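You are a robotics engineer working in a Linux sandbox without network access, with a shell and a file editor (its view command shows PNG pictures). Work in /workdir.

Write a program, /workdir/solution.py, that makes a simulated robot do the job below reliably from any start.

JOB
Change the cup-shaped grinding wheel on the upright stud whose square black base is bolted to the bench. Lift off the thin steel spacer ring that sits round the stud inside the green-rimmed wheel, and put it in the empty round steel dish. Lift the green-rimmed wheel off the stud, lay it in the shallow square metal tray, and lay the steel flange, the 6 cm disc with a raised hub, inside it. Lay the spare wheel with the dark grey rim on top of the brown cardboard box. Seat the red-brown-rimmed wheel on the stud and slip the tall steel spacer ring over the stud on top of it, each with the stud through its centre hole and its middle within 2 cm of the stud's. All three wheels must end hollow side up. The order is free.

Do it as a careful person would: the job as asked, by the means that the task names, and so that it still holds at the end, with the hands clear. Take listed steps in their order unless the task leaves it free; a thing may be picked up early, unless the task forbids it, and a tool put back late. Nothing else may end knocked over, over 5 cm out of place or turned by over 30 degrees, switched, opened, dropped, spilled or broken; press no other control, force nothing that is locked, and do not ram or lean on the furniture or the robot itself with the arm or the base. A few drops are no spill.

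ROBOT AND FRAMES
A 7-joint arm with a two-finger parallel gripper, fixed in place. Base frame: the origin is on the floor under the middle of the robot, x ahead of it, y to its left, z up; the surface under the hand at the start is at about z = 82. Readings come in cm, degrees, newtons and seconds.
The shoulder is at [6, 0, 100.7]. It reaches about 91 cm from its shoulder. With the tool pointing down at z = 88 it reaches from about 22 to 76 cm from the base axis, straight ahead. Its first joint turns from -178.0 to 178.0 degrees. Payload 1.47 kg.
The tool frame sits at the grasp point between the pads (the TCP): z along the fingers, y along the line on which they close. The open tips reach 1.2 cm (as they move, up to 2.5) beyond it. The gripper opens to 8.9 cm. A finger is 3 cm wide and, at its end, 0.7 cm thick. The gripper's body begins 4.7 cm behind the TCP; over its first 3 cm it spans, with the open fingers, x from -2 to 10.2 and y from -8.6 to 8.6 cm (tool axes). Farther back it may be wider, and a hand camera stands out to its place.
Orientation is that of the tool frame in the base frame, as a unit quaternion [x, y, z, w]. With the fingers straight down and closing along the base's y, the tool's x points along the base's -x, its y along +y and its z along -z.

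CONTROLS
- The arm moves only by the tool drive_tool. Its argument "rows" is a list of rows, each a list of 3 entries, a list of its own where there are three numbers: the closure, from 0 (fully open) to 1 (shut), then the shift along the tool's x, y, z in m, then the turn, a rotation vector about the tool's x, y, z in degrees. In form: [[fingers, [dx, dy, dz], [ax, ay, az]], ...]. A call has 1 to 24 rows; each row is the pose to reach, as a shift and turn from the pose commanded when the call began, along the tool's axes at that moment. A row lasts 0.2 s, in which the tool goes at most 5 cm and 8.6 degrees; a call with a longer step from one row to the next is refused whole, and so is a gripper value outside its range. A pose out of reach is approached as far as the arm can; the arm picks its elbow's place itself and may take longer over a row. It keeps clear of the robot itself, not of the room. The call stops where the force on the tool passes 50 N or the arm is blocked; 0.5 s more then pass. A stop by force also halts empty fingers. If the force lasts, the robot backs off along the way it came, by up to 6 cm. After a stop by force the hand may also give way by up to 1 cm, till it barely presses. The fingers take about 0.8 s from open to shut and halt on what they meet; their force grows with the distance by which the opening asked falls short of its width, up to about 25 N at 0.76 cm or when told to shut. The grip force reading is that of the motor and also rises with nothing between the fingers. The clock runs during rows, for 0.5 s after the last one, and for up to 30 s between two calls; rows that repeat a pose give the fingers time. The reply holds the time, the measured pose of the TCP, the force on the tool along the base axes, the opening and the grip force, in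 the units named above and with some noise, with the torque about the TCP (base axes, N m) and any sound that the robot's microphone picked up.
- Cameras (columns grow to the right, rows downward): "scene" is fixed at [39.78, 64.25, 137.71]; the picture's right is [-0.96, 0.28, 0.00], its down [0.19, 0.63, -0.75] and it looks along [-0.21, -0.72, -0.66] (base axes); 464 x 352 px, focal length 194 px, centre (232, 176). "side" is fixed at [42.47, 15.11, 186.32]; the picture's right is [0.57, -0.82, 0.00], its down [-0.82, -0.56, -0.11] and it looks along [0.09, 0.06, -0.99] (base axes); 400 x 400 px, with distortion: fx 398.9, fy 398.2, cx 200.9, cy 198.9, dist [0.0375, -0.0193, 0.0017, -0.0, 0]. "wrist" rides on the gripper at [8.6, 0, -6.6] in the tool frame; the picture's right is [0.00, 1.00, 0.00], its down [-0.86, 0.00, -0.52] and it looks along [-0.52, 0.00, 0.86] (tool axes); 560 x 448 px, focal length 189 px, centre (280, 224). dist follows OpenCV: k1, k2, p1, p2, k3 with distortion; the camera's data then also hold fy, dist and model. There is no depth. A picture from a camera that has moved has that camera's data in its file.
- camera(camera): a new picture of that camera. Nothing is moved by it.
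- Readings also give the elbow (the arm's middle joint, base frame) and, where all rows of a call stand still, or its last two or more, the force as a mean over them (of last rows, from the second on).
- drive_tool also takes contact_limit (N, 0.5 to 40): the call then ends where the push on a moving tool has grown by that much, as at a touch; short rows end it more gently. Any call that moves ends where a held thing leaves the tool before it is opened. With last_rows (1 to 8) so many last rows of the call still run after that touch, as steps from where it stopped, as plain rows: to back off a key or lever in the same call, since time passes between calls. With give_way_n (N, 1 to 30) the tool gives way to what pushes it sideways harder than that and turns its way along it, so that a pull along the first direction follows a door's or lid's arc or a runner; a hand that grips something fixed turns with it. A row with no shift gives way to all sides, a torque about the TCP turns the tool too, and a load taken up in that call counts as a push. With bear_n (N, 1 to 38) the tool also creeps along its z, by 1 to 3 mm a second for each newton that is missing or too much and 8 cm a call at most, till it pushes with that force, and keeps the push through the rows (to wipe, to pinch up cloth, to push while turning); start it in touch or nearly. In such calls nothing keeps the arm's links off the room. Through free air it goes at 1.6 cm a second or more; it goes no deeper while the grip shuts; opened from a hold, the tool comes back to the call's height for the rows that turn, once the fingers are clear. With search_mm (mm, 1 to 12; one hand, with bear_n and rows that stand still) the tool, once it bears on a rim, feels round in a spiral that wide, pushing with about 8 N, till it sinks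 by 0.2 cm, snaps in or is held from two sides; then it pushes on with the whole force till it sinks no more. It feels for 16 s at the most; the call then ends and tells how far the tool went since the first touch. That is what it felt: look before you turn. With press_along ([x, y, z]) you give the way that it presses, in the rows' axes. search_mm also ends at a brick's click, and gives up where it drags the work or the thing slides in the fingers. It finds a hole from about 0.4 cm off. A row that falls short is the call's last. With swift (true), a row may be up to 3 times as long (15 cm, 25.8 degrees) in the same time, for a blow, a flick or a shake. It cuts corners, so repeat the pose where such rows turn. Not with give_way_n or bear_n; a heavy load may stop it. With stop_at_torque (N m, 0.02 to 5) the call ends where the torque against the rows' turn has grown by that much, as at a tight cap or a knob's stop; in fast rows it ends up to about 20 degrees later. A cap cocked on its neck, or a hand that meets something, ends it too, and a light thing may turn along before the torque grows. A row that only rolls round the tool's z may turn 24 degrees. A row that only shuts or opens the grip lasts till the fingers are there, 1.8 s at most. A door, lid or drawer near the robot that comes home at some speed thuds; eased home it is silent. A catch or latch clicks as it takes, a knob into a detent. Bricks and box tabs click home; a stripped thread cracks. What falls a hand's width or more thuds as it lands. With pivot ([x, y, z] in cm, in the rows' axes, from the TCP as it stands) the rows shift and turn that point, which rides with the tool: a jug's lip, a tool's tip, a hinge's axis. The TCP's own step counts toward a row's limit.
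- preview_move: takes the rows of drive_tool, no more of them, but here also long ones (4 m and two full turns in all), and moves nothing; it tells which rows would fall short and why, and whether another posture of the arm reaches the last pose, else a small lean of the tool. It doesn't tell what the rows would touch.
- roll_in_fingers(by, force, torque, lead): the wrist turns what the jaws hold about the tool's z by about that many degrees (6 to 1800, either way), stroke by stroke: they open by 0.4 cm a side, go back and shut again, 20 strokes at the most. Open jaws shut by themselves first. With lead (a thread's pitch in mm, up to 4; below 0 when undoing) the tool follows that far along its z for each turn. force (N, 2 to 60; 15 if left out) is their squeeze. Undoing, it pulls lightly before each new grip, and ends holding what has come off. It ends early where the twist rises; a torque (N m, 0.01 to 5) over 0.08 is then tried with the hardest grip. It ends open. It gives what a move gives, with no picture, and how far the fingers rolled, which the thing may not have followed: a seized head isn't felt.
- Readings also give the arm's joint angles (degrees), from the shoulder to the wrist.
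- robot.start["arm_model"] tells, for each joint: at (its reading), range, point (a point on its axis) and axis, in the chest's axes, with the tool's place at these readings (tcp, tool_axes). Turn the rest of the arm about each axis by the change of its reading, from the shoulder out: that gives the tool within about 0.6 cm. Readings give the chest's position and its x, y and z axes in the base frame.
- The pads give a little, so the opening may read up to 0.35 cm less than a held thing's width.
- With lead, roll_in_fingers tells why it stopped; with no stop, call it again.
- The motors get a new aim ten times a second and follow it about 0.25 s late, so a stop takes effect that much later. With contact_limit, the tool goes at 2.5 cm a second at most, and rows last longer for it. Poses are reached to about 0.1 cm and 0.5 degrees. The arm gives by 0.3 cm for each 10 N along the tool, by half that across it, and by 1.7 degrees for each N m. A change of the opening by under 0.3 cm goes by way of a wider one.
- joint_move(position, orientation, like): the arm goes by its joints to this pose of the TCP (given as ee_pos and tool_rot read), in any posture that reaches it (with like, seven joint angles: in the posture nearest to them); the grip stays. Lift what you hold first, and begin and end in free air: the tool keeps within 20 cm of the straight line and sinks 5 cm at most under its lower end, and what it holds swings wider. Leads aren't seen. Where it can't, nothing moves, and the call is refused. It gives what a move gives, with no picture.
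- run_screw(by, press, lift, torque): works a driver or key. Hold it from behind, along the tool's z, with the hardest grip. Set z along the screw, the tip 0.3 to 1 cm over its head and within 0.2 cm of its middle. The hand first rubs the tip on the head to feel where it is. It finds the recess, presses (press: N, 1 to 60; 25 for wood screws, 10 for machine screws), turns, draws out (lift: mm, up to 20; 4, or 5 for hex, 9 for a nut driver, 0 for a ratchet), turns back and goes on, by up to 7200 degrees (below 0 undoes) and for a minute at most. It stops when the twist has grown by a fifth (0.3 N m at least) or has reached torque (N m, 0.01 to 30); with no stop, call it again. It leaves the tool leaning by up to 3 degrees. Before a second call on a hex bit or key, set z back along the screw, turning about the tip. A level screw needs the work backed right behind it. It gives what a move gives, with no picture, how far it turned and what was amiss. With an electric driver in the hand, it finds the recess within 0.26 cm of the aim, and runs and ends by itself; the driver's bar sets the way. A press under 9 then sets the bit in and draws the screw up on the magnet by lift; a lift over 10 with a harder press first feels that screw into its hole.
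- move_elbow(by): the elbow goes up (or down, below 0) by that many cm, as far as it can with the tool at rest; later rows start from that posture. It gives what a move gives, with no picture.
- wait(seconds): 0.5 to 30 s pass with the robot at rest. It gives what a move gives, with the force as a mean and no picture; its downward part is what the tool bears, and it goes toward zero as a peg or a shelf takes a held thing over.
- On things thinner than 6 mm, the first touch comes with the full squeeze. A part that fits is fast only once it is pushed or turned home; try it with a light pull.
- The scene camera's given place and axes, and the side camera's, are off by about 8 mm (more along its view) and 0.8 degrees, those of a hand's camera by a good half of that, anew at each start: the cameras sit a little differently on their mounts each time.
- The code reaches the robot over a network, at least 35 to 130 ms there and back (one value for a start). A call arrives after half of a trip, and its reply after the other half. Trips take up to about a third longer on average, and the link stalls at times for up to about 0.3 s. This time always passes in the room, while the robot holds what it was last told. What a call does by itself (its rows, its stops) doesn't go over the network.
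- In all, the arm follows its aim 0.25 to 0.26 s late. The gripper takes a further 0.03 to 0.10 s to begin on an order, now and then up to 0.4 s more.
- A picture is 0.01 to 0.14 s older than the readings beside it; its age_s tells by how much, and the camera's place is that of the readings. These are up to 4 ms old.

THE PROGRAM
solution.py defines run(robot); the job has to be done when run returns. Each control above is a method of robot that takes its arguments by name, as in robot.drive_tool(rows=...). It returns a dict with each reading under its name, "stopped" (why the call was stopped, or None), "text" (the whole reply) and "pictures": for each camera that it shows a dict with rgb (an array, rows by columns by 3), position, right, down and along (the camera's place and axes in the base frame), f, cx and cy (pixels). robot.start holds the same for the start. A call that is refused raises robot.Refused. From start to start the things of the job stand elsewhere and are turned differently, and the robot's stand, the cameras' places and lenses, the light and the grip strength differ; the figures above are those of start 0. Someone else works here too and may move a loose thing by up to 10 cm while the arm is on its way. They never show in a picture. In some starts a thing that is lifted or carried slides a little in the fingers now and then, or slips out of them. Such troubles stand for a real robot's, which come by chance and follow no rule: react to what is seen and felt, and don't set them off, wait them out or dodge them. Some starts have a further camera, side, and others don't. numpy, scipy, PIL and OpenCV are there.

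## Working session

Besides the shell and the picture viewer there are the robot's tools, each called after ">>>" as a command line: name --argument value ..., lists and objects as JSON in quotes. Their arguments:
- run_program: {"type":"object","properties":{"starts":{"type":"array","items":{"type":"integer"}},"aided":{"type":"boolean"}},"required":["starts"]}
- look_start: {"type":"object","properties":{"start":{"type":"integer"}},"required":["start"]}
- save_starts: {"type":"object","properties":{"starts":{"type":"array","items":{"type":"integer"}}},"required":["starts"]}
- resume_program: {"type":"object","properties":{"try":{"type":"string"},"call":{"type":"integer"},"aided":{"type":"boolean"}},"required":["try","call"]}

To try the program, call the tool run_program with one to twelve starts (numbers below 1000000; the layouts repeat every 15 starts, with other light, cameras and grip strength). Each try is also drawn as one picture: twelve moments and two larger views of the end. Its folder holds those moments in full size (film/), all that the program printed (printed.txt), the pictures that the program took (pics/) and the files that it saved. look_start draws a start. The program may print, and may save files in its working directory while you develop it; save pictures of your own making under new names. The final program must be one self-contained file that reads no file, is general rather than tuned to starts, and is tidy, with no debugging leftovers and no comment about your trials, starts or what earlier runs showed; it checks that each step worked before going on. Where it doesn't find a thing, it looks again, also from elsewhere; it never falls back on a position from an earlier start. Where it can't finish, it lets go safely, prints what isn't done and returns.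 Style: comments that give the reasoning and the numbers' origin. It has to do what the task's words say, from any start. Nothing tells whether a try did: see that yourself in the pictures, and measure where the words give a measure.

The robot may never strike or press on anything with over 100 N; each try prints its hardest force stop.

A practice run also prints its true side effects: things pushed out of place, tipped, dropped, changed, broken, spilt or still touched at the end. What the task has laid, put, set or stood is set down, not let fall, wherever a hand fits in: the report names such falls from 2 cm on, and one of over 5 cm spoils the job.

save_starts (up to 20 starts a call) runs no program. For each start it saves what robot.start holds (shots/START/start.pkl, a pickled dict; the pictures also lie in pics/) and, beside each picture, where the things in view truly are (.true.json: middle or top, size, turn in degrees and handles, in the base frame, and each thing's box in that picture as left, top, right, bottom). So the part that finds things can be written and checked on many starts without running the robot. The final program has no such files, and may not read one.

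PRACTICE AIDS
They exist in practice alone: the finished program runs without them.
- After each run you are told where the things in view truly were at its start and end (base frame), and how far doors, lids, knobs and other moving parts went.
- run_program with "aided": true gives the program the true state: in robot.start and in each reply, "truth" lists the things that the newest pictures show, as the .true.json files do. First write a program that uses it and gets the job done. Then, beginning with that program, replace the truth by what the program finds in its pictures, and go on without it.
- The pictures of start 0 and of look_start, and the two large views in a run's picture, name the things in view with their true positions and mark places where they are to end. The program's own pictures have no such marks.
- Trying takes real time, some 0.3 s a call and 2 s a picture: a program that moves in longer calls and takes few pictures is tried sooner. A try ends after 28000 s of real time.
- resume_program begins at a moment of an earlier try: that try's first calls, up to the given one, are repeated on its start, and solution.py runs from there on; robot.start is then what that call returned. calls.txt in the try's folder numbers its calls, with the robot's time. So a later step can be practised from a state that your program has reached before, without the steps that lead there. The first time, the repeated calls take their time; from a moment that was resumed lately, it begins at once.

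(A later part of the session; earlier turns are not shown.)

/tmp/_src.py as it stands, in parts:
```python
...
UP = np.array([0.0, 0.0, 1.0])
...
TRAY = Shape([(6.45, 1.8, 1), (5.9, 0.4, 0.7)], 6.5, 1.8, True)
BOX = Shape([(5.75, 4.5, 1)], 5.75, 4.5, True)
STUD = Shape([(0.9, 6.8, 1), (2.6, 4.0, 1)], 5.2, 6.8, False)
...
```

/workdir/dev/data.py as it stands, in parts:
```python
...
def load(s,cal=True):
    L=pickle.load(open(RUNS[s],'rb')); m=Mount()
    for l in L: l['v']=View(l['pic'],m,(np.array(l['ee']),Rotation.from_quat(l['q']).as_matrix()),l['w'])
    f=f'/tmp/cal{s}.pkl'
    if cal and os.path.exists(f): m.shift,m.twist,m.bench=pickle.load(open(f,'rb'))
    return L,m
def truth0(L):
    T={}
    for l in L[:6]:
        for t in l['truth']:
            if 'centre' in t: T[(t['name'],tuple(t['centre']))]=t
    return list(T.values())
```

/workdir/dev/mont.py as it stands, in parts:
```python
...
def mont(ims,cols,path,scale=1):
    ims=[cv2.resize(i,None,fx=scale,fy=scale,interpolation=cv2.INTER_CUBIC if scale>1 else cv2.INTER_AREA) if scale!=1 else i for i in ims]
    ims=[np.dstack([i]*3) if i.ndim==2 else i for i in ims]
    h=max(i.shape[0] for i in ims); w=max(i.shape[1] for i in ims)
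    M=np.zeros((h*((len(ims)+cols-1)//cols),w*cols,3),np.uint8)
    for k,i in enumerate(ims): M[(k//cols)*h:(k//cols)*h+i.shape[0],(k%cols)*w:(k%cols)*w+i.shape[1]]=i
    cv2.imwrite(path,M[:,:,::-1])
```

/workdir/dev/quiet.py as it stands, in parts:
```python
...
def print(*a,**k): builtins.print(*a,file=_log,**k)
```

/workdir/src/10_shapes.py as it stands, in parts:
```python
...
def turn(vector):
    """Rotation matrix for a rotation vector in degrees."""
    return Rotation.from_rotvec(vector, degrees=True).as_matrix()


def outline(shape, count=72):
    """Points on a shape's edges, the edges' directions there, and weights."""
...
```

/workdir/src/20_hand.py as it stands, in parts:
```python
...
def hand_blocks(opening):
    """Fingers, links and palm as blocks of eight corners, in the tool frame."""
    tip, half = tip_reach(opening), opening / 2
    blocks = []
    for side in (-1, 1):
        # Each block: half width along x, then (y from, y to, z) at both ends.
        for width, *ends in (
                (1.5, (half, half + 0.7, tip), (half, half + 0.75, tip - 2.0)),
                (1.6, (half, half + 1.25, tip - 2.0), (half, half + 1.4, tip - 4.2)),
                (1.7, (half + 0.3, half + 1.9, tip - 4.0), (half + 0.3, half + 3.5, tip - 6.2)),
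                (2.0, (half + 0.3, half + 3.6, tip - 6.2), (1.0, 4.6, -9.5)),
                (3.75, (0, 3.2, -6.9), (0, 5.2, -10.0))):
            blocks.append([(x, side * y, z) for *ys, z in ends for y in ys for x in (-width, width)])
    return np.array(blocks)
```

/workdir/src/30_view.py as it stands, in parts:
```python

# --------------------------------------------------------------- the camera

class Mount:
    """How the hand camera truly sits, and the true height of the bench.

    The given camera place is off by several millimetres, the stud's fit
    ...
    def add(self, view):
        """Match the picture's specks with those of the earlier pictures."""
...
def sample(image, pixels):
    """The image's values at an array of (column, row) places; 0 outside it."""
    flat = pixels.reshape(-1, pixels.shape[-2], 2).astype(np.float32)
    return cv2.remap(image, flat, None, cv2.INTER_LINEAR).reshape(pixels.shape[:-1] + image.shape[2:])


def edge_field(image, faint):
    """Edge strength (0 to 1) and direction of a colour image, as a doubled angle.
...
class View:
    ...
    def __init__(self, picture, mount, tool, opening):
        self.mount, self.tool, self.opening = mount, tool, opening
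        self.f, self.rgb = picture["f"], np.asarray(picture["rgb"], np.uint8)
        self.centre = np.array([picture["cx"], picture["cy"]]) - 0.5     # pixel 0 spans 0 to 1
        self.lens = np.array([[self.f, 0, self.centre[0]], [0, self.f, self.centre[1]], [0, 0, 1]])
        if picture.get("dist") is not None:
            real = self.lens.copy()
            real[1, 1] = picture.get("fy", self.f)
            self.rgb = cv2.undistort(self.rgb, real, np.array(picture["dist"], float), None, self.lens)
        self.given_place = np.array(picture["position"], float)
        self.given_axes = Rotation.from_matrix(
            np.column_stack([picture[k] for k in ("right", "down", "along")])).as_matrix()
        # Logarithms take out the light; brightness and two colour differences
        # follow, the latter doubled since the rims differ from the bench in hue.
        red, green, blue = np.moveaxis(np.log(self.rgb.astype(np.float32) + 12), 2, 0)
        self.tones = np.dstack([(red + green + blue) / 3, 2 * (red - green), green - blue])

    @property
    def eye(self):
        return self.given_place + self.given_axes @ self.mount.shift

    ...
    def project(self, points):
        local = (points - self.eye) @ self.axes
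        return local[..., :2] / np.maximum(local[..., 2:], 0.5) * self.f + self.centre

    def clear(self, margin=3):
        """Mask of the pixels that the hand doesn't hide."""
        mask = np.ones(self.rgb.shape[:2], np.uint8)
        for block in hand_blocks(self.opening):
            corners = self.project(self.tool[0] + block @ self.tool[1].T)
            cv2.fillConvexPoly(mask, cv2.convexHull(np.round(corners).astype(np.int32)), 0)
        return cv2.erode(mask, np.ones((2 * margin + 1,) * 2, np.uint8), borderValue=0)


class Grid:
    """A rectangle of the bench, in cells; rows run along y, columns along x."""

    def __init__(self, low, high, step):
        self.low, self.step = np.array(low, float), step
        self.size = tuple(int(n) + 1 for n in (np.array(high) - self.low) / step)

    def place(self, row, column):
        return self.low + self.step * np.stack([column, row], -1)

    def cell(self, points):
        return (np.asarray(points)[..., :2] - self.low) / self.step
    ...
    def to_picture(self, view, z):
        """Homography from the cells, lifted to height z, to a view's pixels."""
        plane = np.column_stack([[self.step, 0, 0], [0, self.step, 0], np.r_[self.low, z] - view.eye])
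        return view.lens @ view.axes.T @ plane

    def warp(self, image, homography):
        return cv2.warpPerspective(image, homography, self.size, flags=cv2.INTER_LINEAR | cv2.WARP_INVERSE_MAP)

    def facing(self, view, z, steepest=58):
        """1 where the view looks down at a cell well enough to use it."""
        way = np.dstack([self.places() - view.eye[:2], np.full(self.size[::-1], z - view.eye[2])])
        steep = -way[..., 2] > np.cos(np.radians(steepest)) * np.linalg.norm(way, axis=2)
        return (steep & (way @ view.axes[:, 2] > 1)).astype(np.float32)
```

```bash
cd /workdir; for f in dev/data.py dev/mont.py dev/lib0.py dev/quiet.py dev/aided.py; do echo "=== $f"; cat $f; done
```

```text
=== dev/data.py
import pickle, glob, sys, os, time, re
sys.path.insert(0,'/workdir/dev')
from mont import mont
def load_src(upto='99'):
    g={}
    src=''.join(open(f).read() for f in sorted(glob.glob('/workdir/src/*.py')) if os.path.basename(f)[:2]<=upto)
    open('/tmp/_src.py','w').write(src)
    exec(compile(src,'/tmp/_src.py','exec'),g); return g
globals().update(load_src())
np.set_printoptions(precision=2,suppress=True,linewidth=170)
RUNS={int(f.split('start')[1].split('/')[0]):f for f in sorted(glob.glob('/workdir/runs/00[567]_start*/log.pkl'))}
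def load(s,cal=True):
    L=pickle.load(open(RUNS[s],'rb')); m=Mount()
    for l in L: l['v']=View(l['pic'],m,(np.array(l['ee']),Rotation.from_quat(l['q']).as_matrix()),l['w'])
    f=f'/tmp/cal{s}.pkl'
    if cal and os.path.exists(f): m.shift,m.twist,m.bench=pickle.load(open(f,'rb'))
    return L,m
def truth0(L):
    T={}
    for l in L[:6]:
        for t in l['truth']:
            if 'centre' in t: T[(t['name'],tuple(t['centre']))]=t
    return list(T.values())
=== dev/mont.py
import sys, numpy as np, cv2
def mont(ims,cols,path,scale=1):
    ims=[cv2.resize(i,None,fx=scale,fy=scale,interpolation=cv2.INTER_CUBIC if scale>1 else cv2.INTER_AREA) if scale!=1 else i for i in ims]
    ims=[np.dstack([i]*3) if i.ndim==2 else i for i in ims]
    h=max(i.shape[0] for i in ims); w=max(i.shape[1] for i in ims)
    M=np.zeros((h*((len(ims)+cols-1)//cols),w*cols,3),np.uint8)
    for k,i in enumerate(ims): M[(k//cols)*h:(k//cols)*h+i.shape[0],(k%cols)*w:(k%cols)*w+i.shape[1]]=i
    cv2.imwrite(path,M[:,:,::-1])
=== dev/lib0.py
import numpy as np, pickle, time
from scipy.spatial.transform import Rotation as Ro
SH=np.array([6.,0.])
def frame(yaw,tilt):
    a,t=np.radians(yaw),np.radians(tilt)
    h=np.array([np.cos(a),np.sin(a),0]); up=np.array([0,0,1.])
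    x=np.cos(t)*h+np.sin(t)*up; z=np.sin(t)*h-np.cos(t)*up
    return np.column_stack([x,np.cross(z,x),z])
def azi(p): return np.degrees(np.arctan2(p[1],p[0]-6))
class A:
    def __init__(s,robot):
        s.r=robot; s.last=robot.start; s.grip=0; s.log=[]; s.p,s.R=s.pose()
    def pose(s): return np.array(s.last['ee_pos']),Ro.from_quat(s.last['tool_rot']).as_matrix()
    def go(s,p,R=None,grip=None,step=4.0,hold=0,**kw):
        if grip is not None: s.grip=grip
        if R is None: R=s.R
        p=np.array(p,float)
        while True:
            p0,R0=s.p,s.R
            d=R0.T@(p-p0); w=Ro.from_matrix(R0.T@R).as_rotvec(degrees=True)
            n=max(1,int(np.ceil(max(np.linalg.norm(d)/step,np.linalg.norm(w)/7))))
            ks=[min(k,n)/n for k in range(1,min(n+hold,24)+1)]
            rows=[[s.grip,list(d*k/100),list(w*k)] for k in ks]
            s.last=s.r.drive_tool(rows=rows,**kw)
            p1,R1=s.pose()
            s.p,s.R=p0+R0@d*ks[-1],R0@Ro.from_rotvec(w*ks[-1],degrees=True).as_matrix()
            print('go',np.round(p,2),'err',np.round(p1-s.p,2),np.round(Ro.from_matrix(R1.T@s.R).as_rotvec(degrees=True),2),s.last['stopped'],'F',s.last['ft_force'],'w',s.last['grip_width'],s.last['gripper_force'],'el',s.last['elbow'][2])
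            if s.last['stopped']: s.p,s.R=p1,R1; return
            if ks[-1]==1: return
    def shot(s,tag,cam='wrist'):
        r=s.r.camera(camera=cam)
        w=r['pictures'][cam]
        s.log.append(dict(tag=tag,pic={k:w[k] for k in w},ee=s.last['ee_pos'],q=s.last['tool_rot'],w=s.last['grip_width'],truth=r.get('truth')))
        pickle.dump(s.log,open('log.pkl','wb'))
        return r
    def jm(s,p,R,like):
        s.last=s.r.joint_move(position=list(p),orientation=list(Ro.from_matrix(R).as_quat()),like=like); s.p,s.R=np.array(p,float),R
        print('jm',s.last['joint angles'],s.last['elbow'])
def campose(c,yaw,tilt):
    R=frame(yaw,tilt); return np.array(c)-R@[8.6,0,-6.6],R
def aim(x,dist,yaw,tilt):
    R=frame(yaw,tilt); return campose(np.array(x)-dist*R@[-.517,0,.856],yaw,tilt)
=== dev/quiet.py
_log=open('log.txt','w',buffering=1)
import builtins
def print(*a,**k): builtins.print(*a,file=_log,**k)
=== dev/aided.py
B=82.
def tipreach(w): return 1.25+np.sqrt(5.5**2-(3.55-(8.88-w)/2)**2)-4.2
def closure(w): return float(np.clip(1-w/8.88,0,1))
def stretch(p,R):
    v=np.array(p)-24.7*R[:,2]-[6,0,100.7]; a=v@R[:,2]
    return np.hypot(a,np.linalg.norm(v-a*R[:,2])-7.6)
def need(xy,z):
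    for t in range(0,45):
        if stretch([xy[0],xy[1],z],frame(azi(xy),t))<63.2: return t
def fine(a,p,R):
    for k in range(3):
        q,Rm=a.pose(); e=np.array(p)-q
        if np.linalg.norm(e)<.04: break
        a.go(a.p+e,hold=1)
    print('   fine',k,np.round(a.pose()[0]-p,2))
def truth(a,tag):
    r=a.shot(tag); a.T.extend(r['truth']); return r['truth']
def near(a,name,xy,h=None):
    c=[t for t in a.T if t['name']==name and (h is None or abs(max(t['size'][2],0)-h)<.3)]
    return min(c[::-1],key=lambda t:np.hypot(t['centre'][0]-xy[0],t['centre'][1]-xy[1])//11)
def show(ts,names=('cup wheel','spacer ring','wheel flange')):
    print('   TRUE',[(t['name'][:6],t['centre'],t['tilt']) for t in ts if t['name'] in names])
def run(robot):
    a=A(robot); a.T=list(robot.start['truth'])
    a.go([a.p[0],a.p[1],118],grip=1)
    a.go([42,10 if a.p[1]>0 else -5,118],frame(100*np.sign(azi(a.p)-a.last['joint angles'][6]),0)); a.last=robot.move_elbow(by=30)
    a.go(a.p,frame(20,0))
    for az,r,h,dy,tl in [(60,38,42,0,25),(45,60,38,-20,31),(25,35,42,20,10),(15,62,38,15,40),(-10,36,42,0,25),(-22,58,38,25,15)]:
        p,R=campose([6+r*np.cos(np.radians(az)),r*np.sin(np.radians(az)),B+h],az+dy,tl)
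        a.go(p,R)
        if a.last['elbow'][2]<122: a.last=robot.move_elbow(by=30)
        truth(a,'survey')
    get=lambda n,f=lambda t:True:[t for t in a.T if t['name']==n and f(t)][-1]
    green=get('cup wheel',lambda t:t['centre'][2]>86); stud=green['centre'][:2]
    W={tuple(t['centre']):t for t in a.T if t['name']=='cup wheel' and t['centre'][2]<86}
    def redness(t):
        o=[]
        for l in a.log:
            w=l['pic']; th=np.linspace(0,6.28,30)
            X=np.c_[t['centre'][0]+4.6*np.cos(th),t['centre'][1]+4.6*np.sin(th),0*th+85.3]-w['position']
            u=(X@w['right']/(X@w['along'])*w['f']+280).astype(int); v=(X@w['down']/(X@w['along'])*w['f']+224).astype(int)
            ok=(u>0)&(u<559)&(v>0)&(v<350); c=w['rgb'][v[ok],u[ok]].astype(float); o+=list(c[:,0]-c[:,1])
        return np.mean(o)
    grey,red=sorted(W.values(),key=redness)[::len(W)-1]
    thin=get('spacer ring',lambda t:t['size'][2]<1); tall=get('spacer ring',lambda t:t['size'][2]>1)
    tray=get('weighing tray')
    jobs=[('thin',thin,get('steel parts dish'),1.4),('green',green,tray,.35),('flange',get('wheel flange'),tray,1.25),
          ('red',red,None,4.0),('tall',tall,None,4.9),('grey',grey,get('wheel box'),4.5)]
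    for name,t,dest,dz in jobs:
      for attempt in range(3):
        print('=====',name,attempt)
        if dest and attempt==0 and name!='flange':
            d=near(a,dest['name'],dest['centre'])['centre']; a.go([a.p[0],a.p[1],max(a.p[2],96)]); a.go(*aim(d,22,azi(d),max(10,need(d,100))),grip=.3); truth(a,('dest',name))
        if name=='red' and attempt==0:
            a.go([a.p[0],a.p[1],max(a.p[2],96)])
            for tl,ds in((15,15),(31,13)): a.go(*aim([*stud,88.8],ds,azi(stud),tl),grip=.3); truth(a,('stud',name))
        t=near(a,t['name'],t['centre'],t['size'][2] if t['name']=='spacer ring' and t['tilt']<10 else None)
        dxy=stud if dest is None else near(a,dest['name'],dest['centre'])['centre'][:2]
        tilt=max(need(t['centre'],96),need(dxy,96),6); wheel=t['name']=='cup wheel'
        def grasp(xyz,yaw):
            R=frame(yaw,tilt); h=frame(yaw,0)[:,0]; s,c=np.sin(np.radians(tilt)),np.cos(np.radians(tilt))
            low,w,fwd={'thin':(.12,3.6,.5),'flange':(.75,3.9,.7),'tall':(.5,3.6,0)}.get(name,(1.25,1.2,s/c))
            tip=np.array(xyz)+[0,0,low+1.5*s]+fwd*h+(side*4.45*R[:,1] if wheel else 0)
            return tip-tipreach(w)*R[:,2],R
        base=lambda t:[t['centre'][0],t['centre'][1],t['foot_top_z'][0]]
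        yaw=azi(t['centre']); side=1
        if wheel:
            others=[u['centre'] for u in a.T if 'centre' in u and u['centre'][2]>82 and np.hypot(*(np.array(u['centre'])-t['centre'])[:2])>3]
            side=max((1,-1),key=lambda s:min(np.hypot(*(np.array(t['centre'])+s*7*frame(yaw,0)[:,1]-o)[:2]) for o in others))
        if name=='tall' and np.hypot(*(np.array(t['centre'][:2])-stud))<12:
            d=np.array(t['centre'][:2])-stud; yaw+=np.clip((np.degrees(np.arctan2(d[1],d[0]))-yaw+180)%360-180,-65,65)
        op=closure(3.0 if wheel else 5.2 if name!='thin' else 4.9)
        a.go([a.p[0],a.p[1],max(a.p[2],96)])
        for k in range(3):
            p,R=grasp(base(t),yaw); back=-2*frame(azi(p),0)[:,0]*(abs(yaw-azi(t['centre']))>30)
            a.go(np.r_[p[:2],96]+back,R,grip=op)
            if a.last['elbow'][2]<120: a.last=robot.move_elbow(by=30)
            truth(a,('hover',name)); t2=near(a,t['name'],t['centre'],t['size'][2] if t['name']=='spacer ring' else None)
            moved=np.linalg.norm(np.array(t2['centre'])-t['centre']); t=t2
            if moved<.5: break
            print('MOVED',moved)
        p,R=grasp(base(t),yaw); up=p+[0,0,t['size'][2]+.6]
        a.go(up,R); fine(a,up,R); show(truth(a,('low',name)))
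        a.go(a.p+p-up,step=.4,contact_limit=4); fine(a,p,R)
        a.go(a.p,grip=1,hold=0); print(a.last['wrist_torque']); show(truth(a,('gripped',name)))
        a.go([a.p[0],a.p[1],p[2]+3.5],step=1); a.go(np.r_[a.p[:2],96]+back,step=2,hold=2); print(a.last['wrist_torque']); show(truth(a,('lifted',name)))
        yaw=azi(dxy)
        if np.hypot(dxy[0]-6,dxy[1])<32 and tilt>8: yaw+=60
        lost=a.last['grip_width']<.3
        if not lost:
            p,R=grasp([*dxy,B+dz],yaw)
            a.go([p[0],p[1],96],R,step=3); print(a.last['text'].split('\n')[-1]); show(truth(a,('carried',name)))
            lost=a.last['grip_width']<.3 or a.last['stopped']
        if lost:
            print('LOST'); a.last=robot.wait(seconds=1); a.go(a.p+[0,0,6],grip=0); show(truth(a,('lost',name))); t=dict(t,centre=list(a.p)); continue
        if a.last['elbow'][2]<120: a.last=robot.move_elbow(by=30)
        if dest is None: a.shot('stud')
        if dest: dxy=near(a,dest['name'],dest['centre'])['centre'][:2]
        q=[*dxy,B+dz]
        if name=='green': q=np.array(q)-side*.35*R[:,1]
        p,R=grasp(q,yaw); up=p+[0,0,3.3 if name in('red','flange','green') else 2.6 if name=='tall' else 3.3 if name=='thin' else 1.5]
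        a.go(up,R,step=2); fine(a,up,R); show(truth(a,('above',name)))
        a.go(a.p+p-up-[0,0,.5],step=.25,contact_limit=3); print('   stop height',round(a.pose()[0][2]-p[2],2)); show(truth(a,('down',name)))
        for k in range(3):
            if dest is None and a.pose()[0][2]-p[2]>.4:
                t0=a.last['clock']
                a.last=robot.drive_tool(rows=[[1,[0,0,0],[0,0,0]]]*3,bear_n=8,search_mm=4,press_along=list(a.R.T@[0,0,-1]))
                a.p,a.R=a.pose(); print('SEARCH',round(a.last['clock']-t0,1),np.round(a.p-p,2),a.last['ft_force'],a.last['stopped'],a.last['text'].split('chest axes')[-1][55:]); show(truth(a,('searched',name)))
        a.go(a.p,grip=closure(a.last['grip_width']+1.0),hold=0)
        a.go([a.p[0],a.p[1],a.p[2]+3],step=1,contact_limit=5); a.go([a.p[0],a.p[1],96]); show(truth(a,('left',name)))
        break
    a.go([a.p[0],a.p[1],105])
    a.go([45,15,112],frame(20,25),grip=1); truth(a,'end')
```

```bash
cd /workdir/dev; cat > t1.py <<'E'
from data import *
L,m=load(2)
print([ (i,l['tag']) for i,l in enumerate(L)])
mont([l['v'].rgb for l in L[:6]],3,'/workdir/v/a.png')
for t in truth0(L): print({k:t[k] for k in t if k in('name','centre','size','turn','tilt')})
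E
python t1.py
```

```text
[(0, 'survey'), (1, 'survey'), (2, 'survey'), (3, 'survey'), (4, 'survey'), (5, 'survey'), (6, ('dest', 'thin')), (7, ('hover', 'thin')), (8, ('low', 'thin')), (9, ('gripped', 'thin')), (10, ('lifted', 'thin')), (11, ('carried', 'thin')), (12, ('above', 'thin')), (13, ('down', 'thin')), (14, ('left', 'thin')), (15, ('dest', 'green')), (16, ('hover', 'green')), (17, ('low', 'green')), (18, ('gripped', 'green')), (19, ('lifted', 'green')), (20, ('carried', 'green')), (21, ('above', 'green')), (22, ('down', 'green')), (23, ('left', 'green')), (24, ('hover', 'flange')), (25, ('low', 'flange')), (26, ('gripped', 'flange')), (27, ('lifted', 'flange')), (28, ('carried', 'flange')), (29, ('above', 'flange')), (30, ('down', 'flange')), (31, ('left', 'flange')), (32, ('stud', 'red')), (33, ('stud', 'red')), (34, ('hover', 'red')), (35, ('low', 'red')), (36, ('gripped', 'red')), (37, ('lifted', 'red')), (38, ('carried', 'red')), (39, 'stud'), (40, ('above', 'red')), (41, ('down', 'red')), (42, ('searched', 'red')), (43, ('left', 'red')), (44, ('hover', 'tall')), (45, ('low', 'tall')), (46, ('gripped', 'tall')), (47, ('lifted', 'tall')), (48, ('carried', 'tall')), (49, 'stud'), (50, ('above', 'tall')), (51, ('down', 'tall')), (52, ('searched', 'tall')), (53, ('left', 'tall')), (54, ('dest', 'grey')), (55, ('hover', 'grey')), (56, ('low', 'grey')), (57, ('gripped', 'grey')), (58, ('lifted', 'grey')), (59, ('carried', 'grey')), (60, ('above', 'grey')), (61, ('down', 'grey')), (62, ('left', 'grey')), (63, 'end')]
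{'name': 'spacer ring', 'centre': [71.0, 25.0, 87.3], 'size': [3.6, 3.6, 0.8], 'tilt': 0}
{'name': 'steel parts dish', 'centre': [43.2, 14.6, 84.1], 'size': [11.0, 10.7, 4.2], 'tilt': 0}
{'name': 'cup wheel', 'centre': [71.0, 25.0, 87.6], 'size': [10.1, 10.1, 3.3], 'tilt': 0}
{'name': 'weighing tray', 'centre': [55.0, 41.6, 82.9], 'size': [13.0, 13.0, 1.8], 'tilt': 0}
{'name': 'wheel flange', 'centre': [53.3, 26.6, 82.8], 'size': [6.0, 6.0, 1.6], 'tilt': 0}
{'name': 'cup wheel', 'centre': [24.9, 21.0, 83.6], 'size': [10.1, 10.1, 3.3], 'tilt': 0}
{'name': 'wheel box', 'centre': [30.0, 50.5, 84.2], 'size': [11.5, 11.5, 4.5], 'tilt': 0}
{'name': 'cup wheel', 'centre': [63.9, -1.3, 83.6], 'size': [10.1, 10.1, 3.3], 'tilt': 0}
{'name': 'spacer ring', 'centre': [68.7, 36.8, 83.0], 'size': [3.6, 3.6, 2.0], 'tilt': 0}
{'name': 'sponge', 'centre': [53.5, 54.6, 83.6]}
{'name': 'felt dauber', 'centre': [35.0, 63.0, 86.2], 'size': [3.2, 3.2, 8.4], 'tilt': 0}
{'name': 'oil pad tin', 'centre': [68.0, 54.6, 83.5], 'size': [8.0, 8.0, 3.0], 'tilt': 0}
{'name': 'degreaser bottle trigger', 'centre': [35.0, 75.9, 100.0]}
{'name': 'degreaser bottle', 'centre': [35.0, 72.8, 93.2], 'size': [9.9, 5.2, 22.5], 'tilt': 0}
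{'name': 'left bench drawer', 'centre': [37.3, 31.0, 70.9]}
{'name': 'knurled flange nut', 'centre': [73.0, 1.6, 84.4], 'size': [4.2, 4.2, 4.8], 'tilt': 0}
{'name': 'near grinder main switch', 'centre': [92.1, -5.5, 109.0]}
{'name': 'near grinder start button', 'centre': [92.5, -5.5, 101.5]}
{'name': 'setting block', 'centre': [68.0, -15.4, 83.2], 'size': [10.0, 7.0, 2.5], 'tilt': 0}
{'name': 'clamp plate', 'centre': [84.0, -12.4, 82.8], 'size': [15.0, 9.0, 1.6], 'tilt': 0}
{'name': 'wire brush', 'centre': [65.0, -29.4, 84.0], 'size': [26.6, 3.0, 4.0], 'tilt': 0}
{'name': 'bolt', 'centre': [50.5, -39.9, 82.9], 'size': [5.8, 2.0, 1.7], 'tilt': 0}
{'name': 'bolt', 'centre': [53.7, -40.7, 82.9], 'size': [5.8, 2.0, 1.7], 'tilt': 0}
{'name': 'bolt', 'centre': [56.9, -41.5, 82.9], 'size': [5.8, 2.0, 1.7], 'tilt': 0}
```

View /workdir/v/a.png

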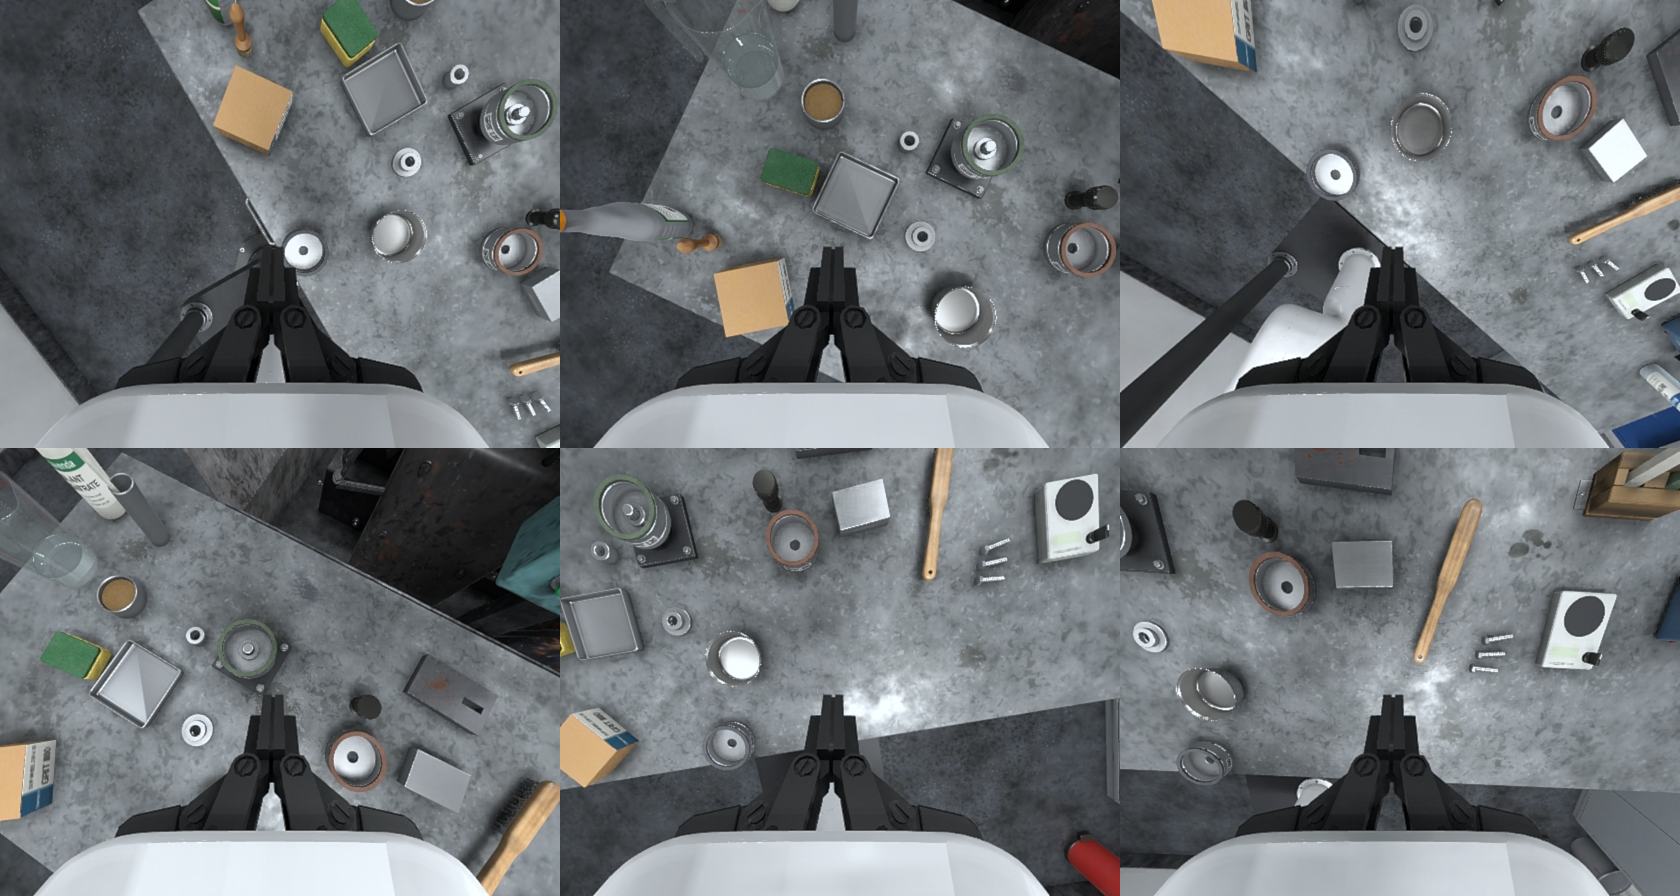

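```bash
cd /workdir/dev; python - <<'E'
import re
p='/workdir/src/20_hand.py'; s=open(p).read()
s=s.replace("""                (1.7, (half + 0.3, half + 1.9, tip - 4.0), (half + 0.3, half + 3.5, tip - 6.2)),
                (2.0, (half + 0.3, half + 3.6, tip - 6.2), (1.0, 4.6, -9.5)),
                (3.75, (0, 3.2, -6.9), (0, 5.2, -10.0))):""","""                (1.7, (half + 0.3, half + 1.7, tip - 4.0), (half, half + 3.6, tip - 6.4)),
                (2.0, (half, half + 4.2, tip - 6.4), (0, 6.0, -6.5)),
                (3.75, (0, 3.7, -4.7), (0, 5.2, -7.0))):""")
open(p,'w').write(s)
E
cat > t1.py <<'E'
from data import *
ims=[]
for s,i in [(2,0),(2,7),(8,16),(12,24),(0,9),(5,3),(13,7),(7,44),(9,17)]:
    L,m=load(s); v=L[i]['v']; im=v.rgb.copy(); c=v.clear(0)
    e=cv2.Canny(c*255,50,100)>0; im[e]=(255,0,0); ims.append(im[150:]); print(m.shift,m.twist,v.opening)
mont(ims,3,'/workdir/v/a.png')
E
python t1.py
```

```text
[ 0.33  0.16 -0.16] [-0.04  0.22 -0.1 ] 0.0
[ 0.33  0.16 -0.16] [-0.04  0.22 -0.1 ] 4.92
[0.28 0.04 0.43] [ 0.59 -0.31  0.18] 3.03
[0.11 0.03 0.04] [ 0.2  -0.23 -0.17] 5.22
[ 0.11  0.32 -0.13] [ 0.    0.01 -0.3 ] 3.56
[-0.33 -0.08 -1.1 ] [-0.44  0.26 -0.08] 0.0
[ 0.06  0.13 -0.33] [-0.06 -0.47  0.04] 4.95
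[-0.17 -0.39 -0.11] [-0.03  0.07  0.21] 1.15
[-0.37 -0.46 -1.07] [-0.38  0.02 -0.29] 3.01
```

View /workdir/v/a.png

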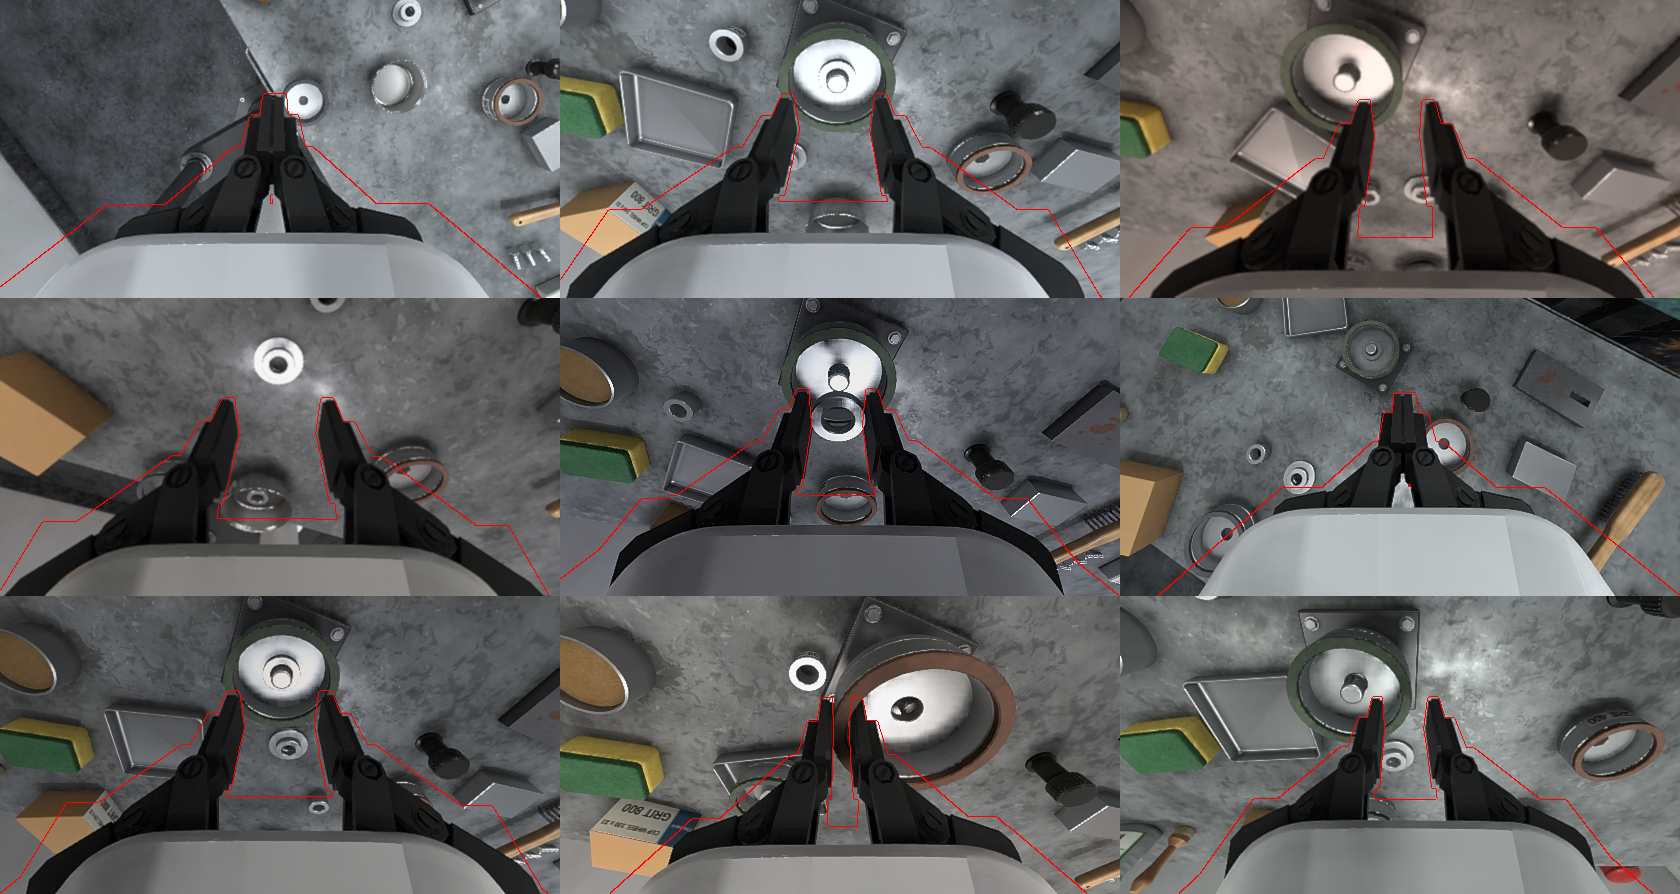

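```bash
cd /workdir/dev; python - <<'E'
p='/workdir/src/20_hand.py'; s=open(p).read()
s=s.replace("""(half, half + 3.6, tip - 6.4)),
                (2.0, (half, half + 4.2, tip - 6.4), (0, 6.0, -6.5)),
                (3.75, (0, 3.7, -4.7), (0, 5.2, -7.0))):""","""(half, half + 3.0, tip - 6.4)),
                (2.0, (half, half + 3.9, tip - 6.4), (0, 6.0, -6.5)),
                (3.5, (0, 3.4, -4.7), (0, 4.9, -7.0))):""")
open(p,'w').write(s)
E
cat > t2.py <<'E'
from data import *
# rectified close-ups of tray, stud, dish, box
ims=[]
for s in (2,8):
    L,m=load(s); T={t['name']:t for t in truth0(L)}
    for i in (15,32,33,6,54,62):
        v=L[i]['v']; ims.append(v.rgb[40:330,135:425]); print(L[i]['tag'])
mont(ims,6,'/workdir/v/a.png',1)
E
python t2.py; cat geo.py
```

```text
('dest', 'green')
('stud', 'red')
('stud', 'red')
('dest', 'thin')
('dest', 'grey')
('left', 'grey')
('dest', 'green')
('stud', 'red')
('stud', 'red')
('dest', 'thin')
('left', 'tall')
('down', 'grey')
import sys; sys.argv=['', 'runs/003_start0/log.pkl']; sys.path.insert(0,'dev')
import io, contextlib
src=open('dev/cal.py').read().split("for name,Q in")[0].replace("L=pickle.load(open(sys.argv[1],'rb'))","L=pickle.load(open(sys.argv[1],'rb'))[:24]")
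with contextlib.redirect_stdout(io.StringIO()): exec(src)
x=x0
for s in(3,1,.3): x=least_squares(res,x,args=(P,1),loss='cauchy',f_scale=s,x_scale=[1,1,1,.02,.02,.02,1,.02]).x
print(x,np.median(abs(res(x,P,1))))
from mont import mont
def proj(v,X):
    R=v['R']@Ro.from_rotvec(x[3:6]).as_matrix(); c=v['c']+v['R']@x[:3]
    q=(X-c)@R; return np.stack([q[...,0]/q[...,2]*v['f']+v['cx']-.5,q[...,1]/q[...,2]*v['f']+v['cy']-.5],-1)
out=[]
from scipy.ndimage import maximum_filter
for k in range(0,24,4):
    name,c=L[k]['tag']
    if 'tray' in name: continue
    G=[]
    for l in L[k:k+4]:
        g=np.log(l['pic']['rgb'].astype(np.float32)+20); g=cv2.GaussianBlur(g,(0,0),.6)
        G.append((cv2.Sobel(g,cv2.CV_32F,1,0)/8,cv2.Sobel(g,cv2.CV_32F,0,1)/8))
    th=np.linspace(0,2*np.pi,90,endpoint=False)
    def acc(cx,cy,rs,hs):
        r,h,t=np.meshgrid(rs,hs,th,indexing='xy'); S=0
        for v,(gx,gy) in zip(V[k:k+4],G):
            X=np.stack([cx+r*np.cos(t),cy+r*np.sin(t),82+h],-1); u=proj(v,X).astype(np.float32)
            T=np.roll(u,-1,2)-np.roll(u,1,2); T/=np.linalg.norm(T,axis=-1,keepdims=True)
            uu=u.reshape(-1,len(th),2)
            a=cv2.remap(gx,uu[...,0],uu[...,1],cv2.INTER_LINEAR).reshape(*r.shape,3); b=cv2.remap(gy,uu[...,0],uu[...,1],cv2.INTER_LINEAR).reshape(*r.shape,3)
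            m=np.linalg.norm(a*T[...,1:2]-b*T[...,0:1],axis=-1); S=S+np.sqrt(m).mean(-1)
        return S/4
    base=4 if c[2]>86 else 0
    rs=np.arange(.5,6,.04); hs=np.arange(-.5,5.5,.05)+base
    best=max(((np.sort(acc(c[0]+dx,c[1]+dy,rs[::2],hs[::2]).ravel())[-40:].mean(),dx,dy) for dx in(-.1,-.05,0,.05,.1) for dy in(-.1,-.05,0,.05,.1)))
    S=acc(c[0]+best[1],c[1]+best[2],rs,hs)
    pk=np.argwhere((S==maximum_filter(S,(9,5)))); pk=sorted(pk,key=lambda p:-S[p[0],p[1]])[:9]
    print(name,c,best[1:],[(round(rs[j],2).item(),round(hs[i],2).item(),round(float(S[i,j]),2)) for i,j in pk])
    out.append((S[::-1]/S.max()*255).astype(np.uint8))
mont(out,5,'v/a.png',2.6)
```

View /workdir/v/a.png

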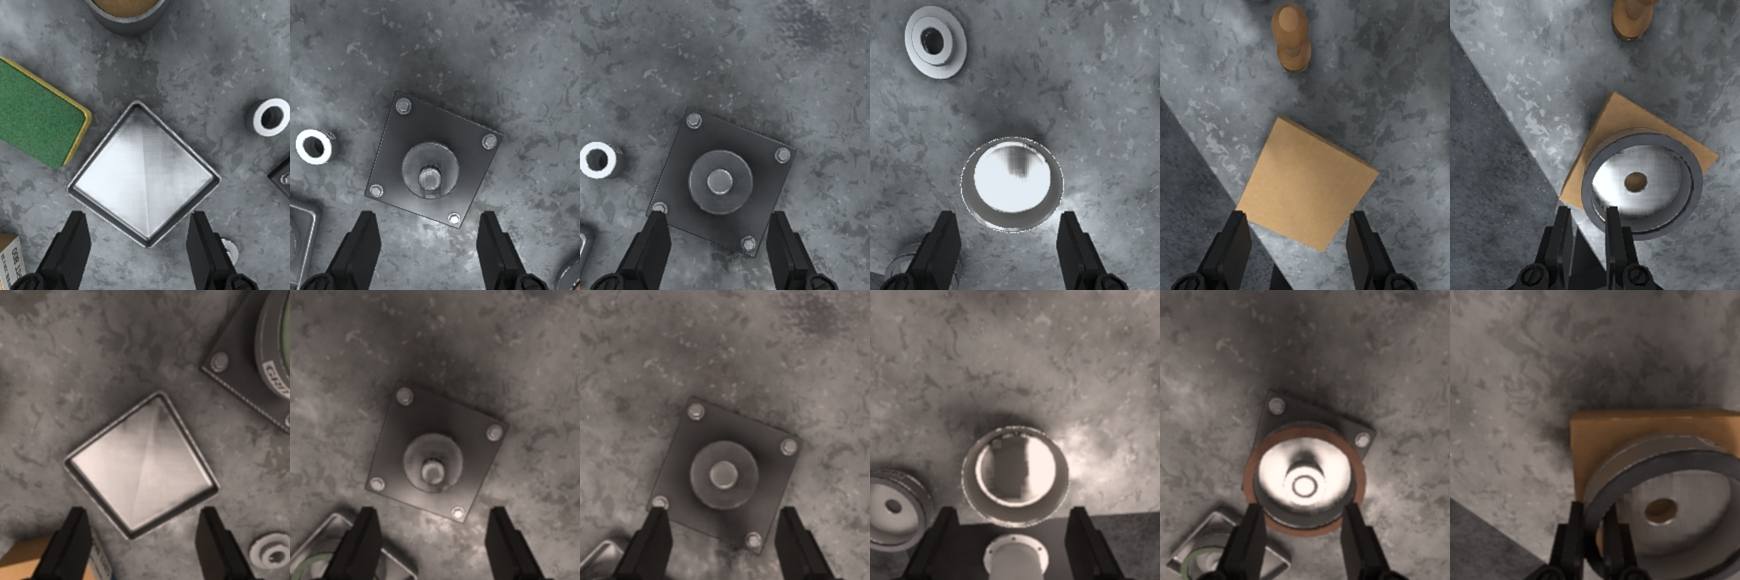

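```bash
cd /workdir/dev; python - <<'E'
p='/workdir/src/30_view.py'; s=open(p).read()
s=s.replace("""        self.tones = np.dstack([(red + green + blue) / 3, 2 * (red - green), green - blue])
""","""        self.tones = np.dstack([(red + green + blue) / 3, 2 * (red - green), green - blue])
        self.load, self.fields = None, {}
""")
s=s.replace('''    def clear(self, margin=3):
        """Mask of the pixels that the hand doesn't hide."""
        mask = np.ones(self.rgb.shape[:2], np.uint8)
        for block in hand_blocks(self.opening):
            corners = self.project(self.tool[0] + block @ self.tool[1].T)
            cv2.fillConvexPoly(mask, cv2.convexHull(np.round(corners).astype(np.int32)), 0)
        return cv2.erode(mask, np.ones((2 * margin + 1,) * 2, np.uint8), borderValue=0)
''','''    def clear(self, margin=3):
        """Mask of the pixels that neither the hand nor its load hides."""
        mask = np.ones(self.rgb.shape[:2], np.uint8)
        hulls = list(self.tool[0] + hand_blocks(self.opening) @ self.tool[1].T)
        for hull in hulls + ([] if self.load is None else [self.load]):
            cv2.fillConvexPoly(mask, cv2.convexHull(np.round(self.project(hull)).astype(np.int32)), 0)
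        return cv2.erode(mask, np.ones((2 * margin + 1,) * 2, np.uint8), borderValue=0)

    def smooth(self, blur):
        """The tones, blurred; colour is grainier than brightness and gets more."""
        return np.dstack([cv2.GaussianBlur(self.tones[..., :1], (0, 0), blur),
                          cv2.GaussianBlur(self.tones[..., 1:], (0, 0), np.hypot(blur, 1.0))])

    def edges(self, blur):
        """The edge field and, as a third layer, where it may be used."""
        if blur not in self.fields:
            field = edge_field(self.smooth(blur), FAINT / np.hypot(blur, 1.0))
            self.fields[blur] = np.dstack([field, np.ones_like(field[..., 0])]) * self.clear()[..., None]
        return self.fields[blur]
''')
s=s.replace('''# --------------------------------------------------------------- the camera
''','''# --------------------------------------------------------------- the camera

FAINT = 0.04            # log brightness per pixel: about the bench's own mottling

''')
open(p,'w').write(s)
E
cat > /workdir/src/40_match.py <<'E'


# ------------------------------------------------------------ finding shapes

def match(shape, places, axes, views, blur):
    """How well a shape's edges show at each of many poses: 0 by chance, 1 at best."""
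    points, along, weights = outline(shape)
    points = places[:, None] + points @ axes.transpose(0, 2, 1)
    along = along @ axes.transpose(0, 2, 1)
    hits = seen = 0
    for view in views:
        pixels = view.project(points)
        dx, dy = np.moveaxis(view.project(points + 0.01 * along) - pixels, 2, 0)
        field = sample(view.edges(blur), pixels)
        hits += (field[..., 0] * (dy * dy - dx * dx) - field[..., 1] * 2 * dx * dy) / (dx * dx + dy * dy + 1e-12) @ weights
        seen += field[..., 2] @ weights
    # A few stray edges must not make a nearly hidden shape look good.
    return hits / np.maximum(seen, 0.4)


def fit(shape, pose, views, spread, pull=0.0):
    """The pose near a guess at which a shape matches best, and that match.

    `spread` gives the doubt in x, y, z (cm) and about x, y, z (degrees); a
    step of that size costs `pull`.  Random poses are drawn, each round from
    the cloud of the last round's best, on ever sharper edges.
    """
    spread, random = np.array(spread, float), np.random.default_rng(0)
    free = np.count_nonzero(spread)
    mean, cloud, count = np.zeros(6), np.diag(spread > 0).astype(float), 50 * free

    def poses(steps):
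        return pose[0] + (steps * spread)[:, :3], turn((steps * spread)[:, 3:]) @ pose[1]

    for blur in [1.6] * free + [0.7] * (free + 3):
        steps = random.multivariate_normal(mean, cloud, count)
        score = match(shape, *poses(steps), views, blur) - pull * np.sqrt(1 + np.sum(steps ** 2, 1))
        best = steps[np.argsort(-score)[:count // 7]]
        cloud = 0.3 * cloud + 0.7 * (best - mean).T @ (best - mean) / len(best)
        mean = best.mean(0)
    places, axes = poses(mean[None])
    return (places[0], axes[0]), float(match(shape, places, axes, views, 0.7)[0])


class Scan:
    """Searches views for shapes that stand upright anywhere in a rectangle."""

    def __init__(self, views, low, high):
        self.grid, self.levels = Grid(low, high, 0.2), {}
        self.views = [(view, view.smooth(0.7), view.clear().astype(np.float32)) for view in views]

    def level(self, z):
        """All views' edges, laid on the level z and summed.

        Edges that truly lie at that height fall on one another there.
        """
        z = round(z, 1)
        if z not in self.levels:
            self.levels[z] = 0
            for view, tones, clear in self.views:
                homography = self.grid.to_picture(view, z)
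                seen = self.grid.warp(clear, homography) * self.grid.facing(view, z)
                field = edge_field(self.grid.warp(tones, homography), FAINT)
                self.levels[z] += np.dstack([field * seen[..., None], seen])
        return self.levels[z]

    def peaks(self, shape, base, count):
        """Poses of the best matches for a shape whose underside is at z = base."""
        yaws = range(0, 90, 5) if shape.square else [0]
        scores = np.array([self.scores(shape, base, turn(yaw * UP)) for yaw in yaws])
        score, found = scores.max(0), []
        for _ in range(count):
            row, column = np.unravel_index(score.argmax(), score.shape)
            found.append((np.r_[self.grid.place(row, column), base],
                          turn(yaws[scores[:, row, column].argmax()] * UP)))
            cv2.circle(score, (int(column), int(row)), int(shape.radius / self.grid.step), -1, -1)
        return found

    def scores(self, shape, base, axes):
        total, half = 0, int(1.5 * shape.radius / self.grid.step)
        for edge in shape.edges:
            points, along, _ = outline(shape._replace(edges=[edge]), 240)
            column, row = np.round(points @ axes[:2].T / self.grid.step + half).astype(int).T
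            dx, dy = axes[:2] @ along.T
            kernel = np.zeros((2 * half + 1, 2 * half + 1, 3), np.float32)
            np.add.at(kernel, (row, column), np.c_[dy * dy - dx * dx, -2 * dx * dy, 1 + 0 * dx] / 240)
            level = self.level(base + edge[1])
            total += edge[2] * np.array([cv2.filter2D(level[..., k], -1, kernel[..., k]) for k in range(3)])
        # What only one view shows counts for less than what several agree on.
        return (total[0] + total[1]) / (total[2] + 0.3 * sum(edge[2] for edge in shape.edges))
E
cat > t3.py <<'E'
from data import *
from scipy.ndimage import maximum_filter
I=np.eye(3); out=[]
for name,shape,tags in [('weighing tray',TRAY,[('dest','green'),('hover','green'),('hover','thin'),('hover','flange')]),('stud',STUD,[('stud','red')]),('wheel box',BOX,[('dest','grey'),('hover','grey')])]:
    rs=np.arange(.5,3.5,.04) if name=='stud' else np.arange(5,7.2,.04); hs=np.arange(0,7.6 if name=='stud' else 5.1,.1); S=0
    for s in (0,1,2,3,5,6,9,10):
        L,m=load(s); T={t['name']:t for t in truth0(L)}
        V=[l['v'] for l in L if l['tag'] in tags or (l['tag']=='survey' and name!='stud')]
        if name=='stud':
            c=[t for t in truth0(L) if t['name']=='cup wheel' and t['centre'][2]>86][0]['centre']
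            pose,sc=fit(shape,(np.r_[c[:2],82],I),V,[.2,.2,0,0,0,0])
        else:
            c=T[name]['centre']; sc_=Scan(V,np.array(c[:2])-12,np.array(c[:2])+12); pose=sc_.peaks(shape,82,1)[0]
            pose,sc=fit(shape,pose,V,[.2,.2,0,0,0,2])
        print(name,s,pose[0]-np.r_[c[:2],82],round(sc,2))
        S=S+np.array([match(shape._replace(edges=[(r,0,1)]),pose[0]+hs[:,None]*UP,np.repeat(pose[1][None],len(hs),0),V,.7) for r in rs]).T/8
    pk=np.argwhere((S==maximum_filter(S,(5,5)))); pk=sorted(pk,key=lambda p:-S[p[0],p[1]])[:7]
    print(name,[(round(rs[j],2).item(),round(hs[i],2).item(),round(float(S[i,j]),2)) for i,j in pk])
    out.append(np.clip(S[::-1]*300,0,255).astype(np.uint8))
mont(out,3,'/workdir/v/a.png',5)
E
time python t3.py
```

```text
weighing tray 0 [ 0.04 -0.09  0.  ] 0.7
weighing tray 1 [ 0.18 -0.04  0.  ] 0.66
weighing tray 2 [0.02 0.03 0.  ] 0.66
weighing tray 3 [ 0.28 -0.05  0.  ] 0.68
weighing tray 5 [-0.06  0.04  0.  ] 0.7
weighing tray 6 [ 0.25 -0.15  0.  ] 0.69
weighing tray 9 [ 0.07 -0.05  0.  ] 0.72
weighing tray 10 [0.17 0.14 0.  ] 0.66
weighing tray [(6.4, 1.5, 0.73), (5.96, 0.7, 0.73)]Traceback (most recent call last):
  File "/workdir/dev/t3.py", line 11, in <module>
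    pose,sc=fit(shape,(np.r_[c[:2],82],I),V,[.2,.2,0,0,0,0])
            ~~~^^^^^^^^^^^^^^^^^^^^^^^^^^^^^^^^^^^^^^^^^^^^^
  File "/tmp/_src.py", line 300, in fit
    return (places[0], axes[0]), float(match(shape, places, axes, views, 0.7)[0])
                                       ~~~~~~~~~~~~~~~~~~~~~~~~~~~~~~~~~~~~~~^^^
IndexError: invalid index to scalar variable.

real	0m34.583s
user	0m31.658s
sys	0m3.023s
```

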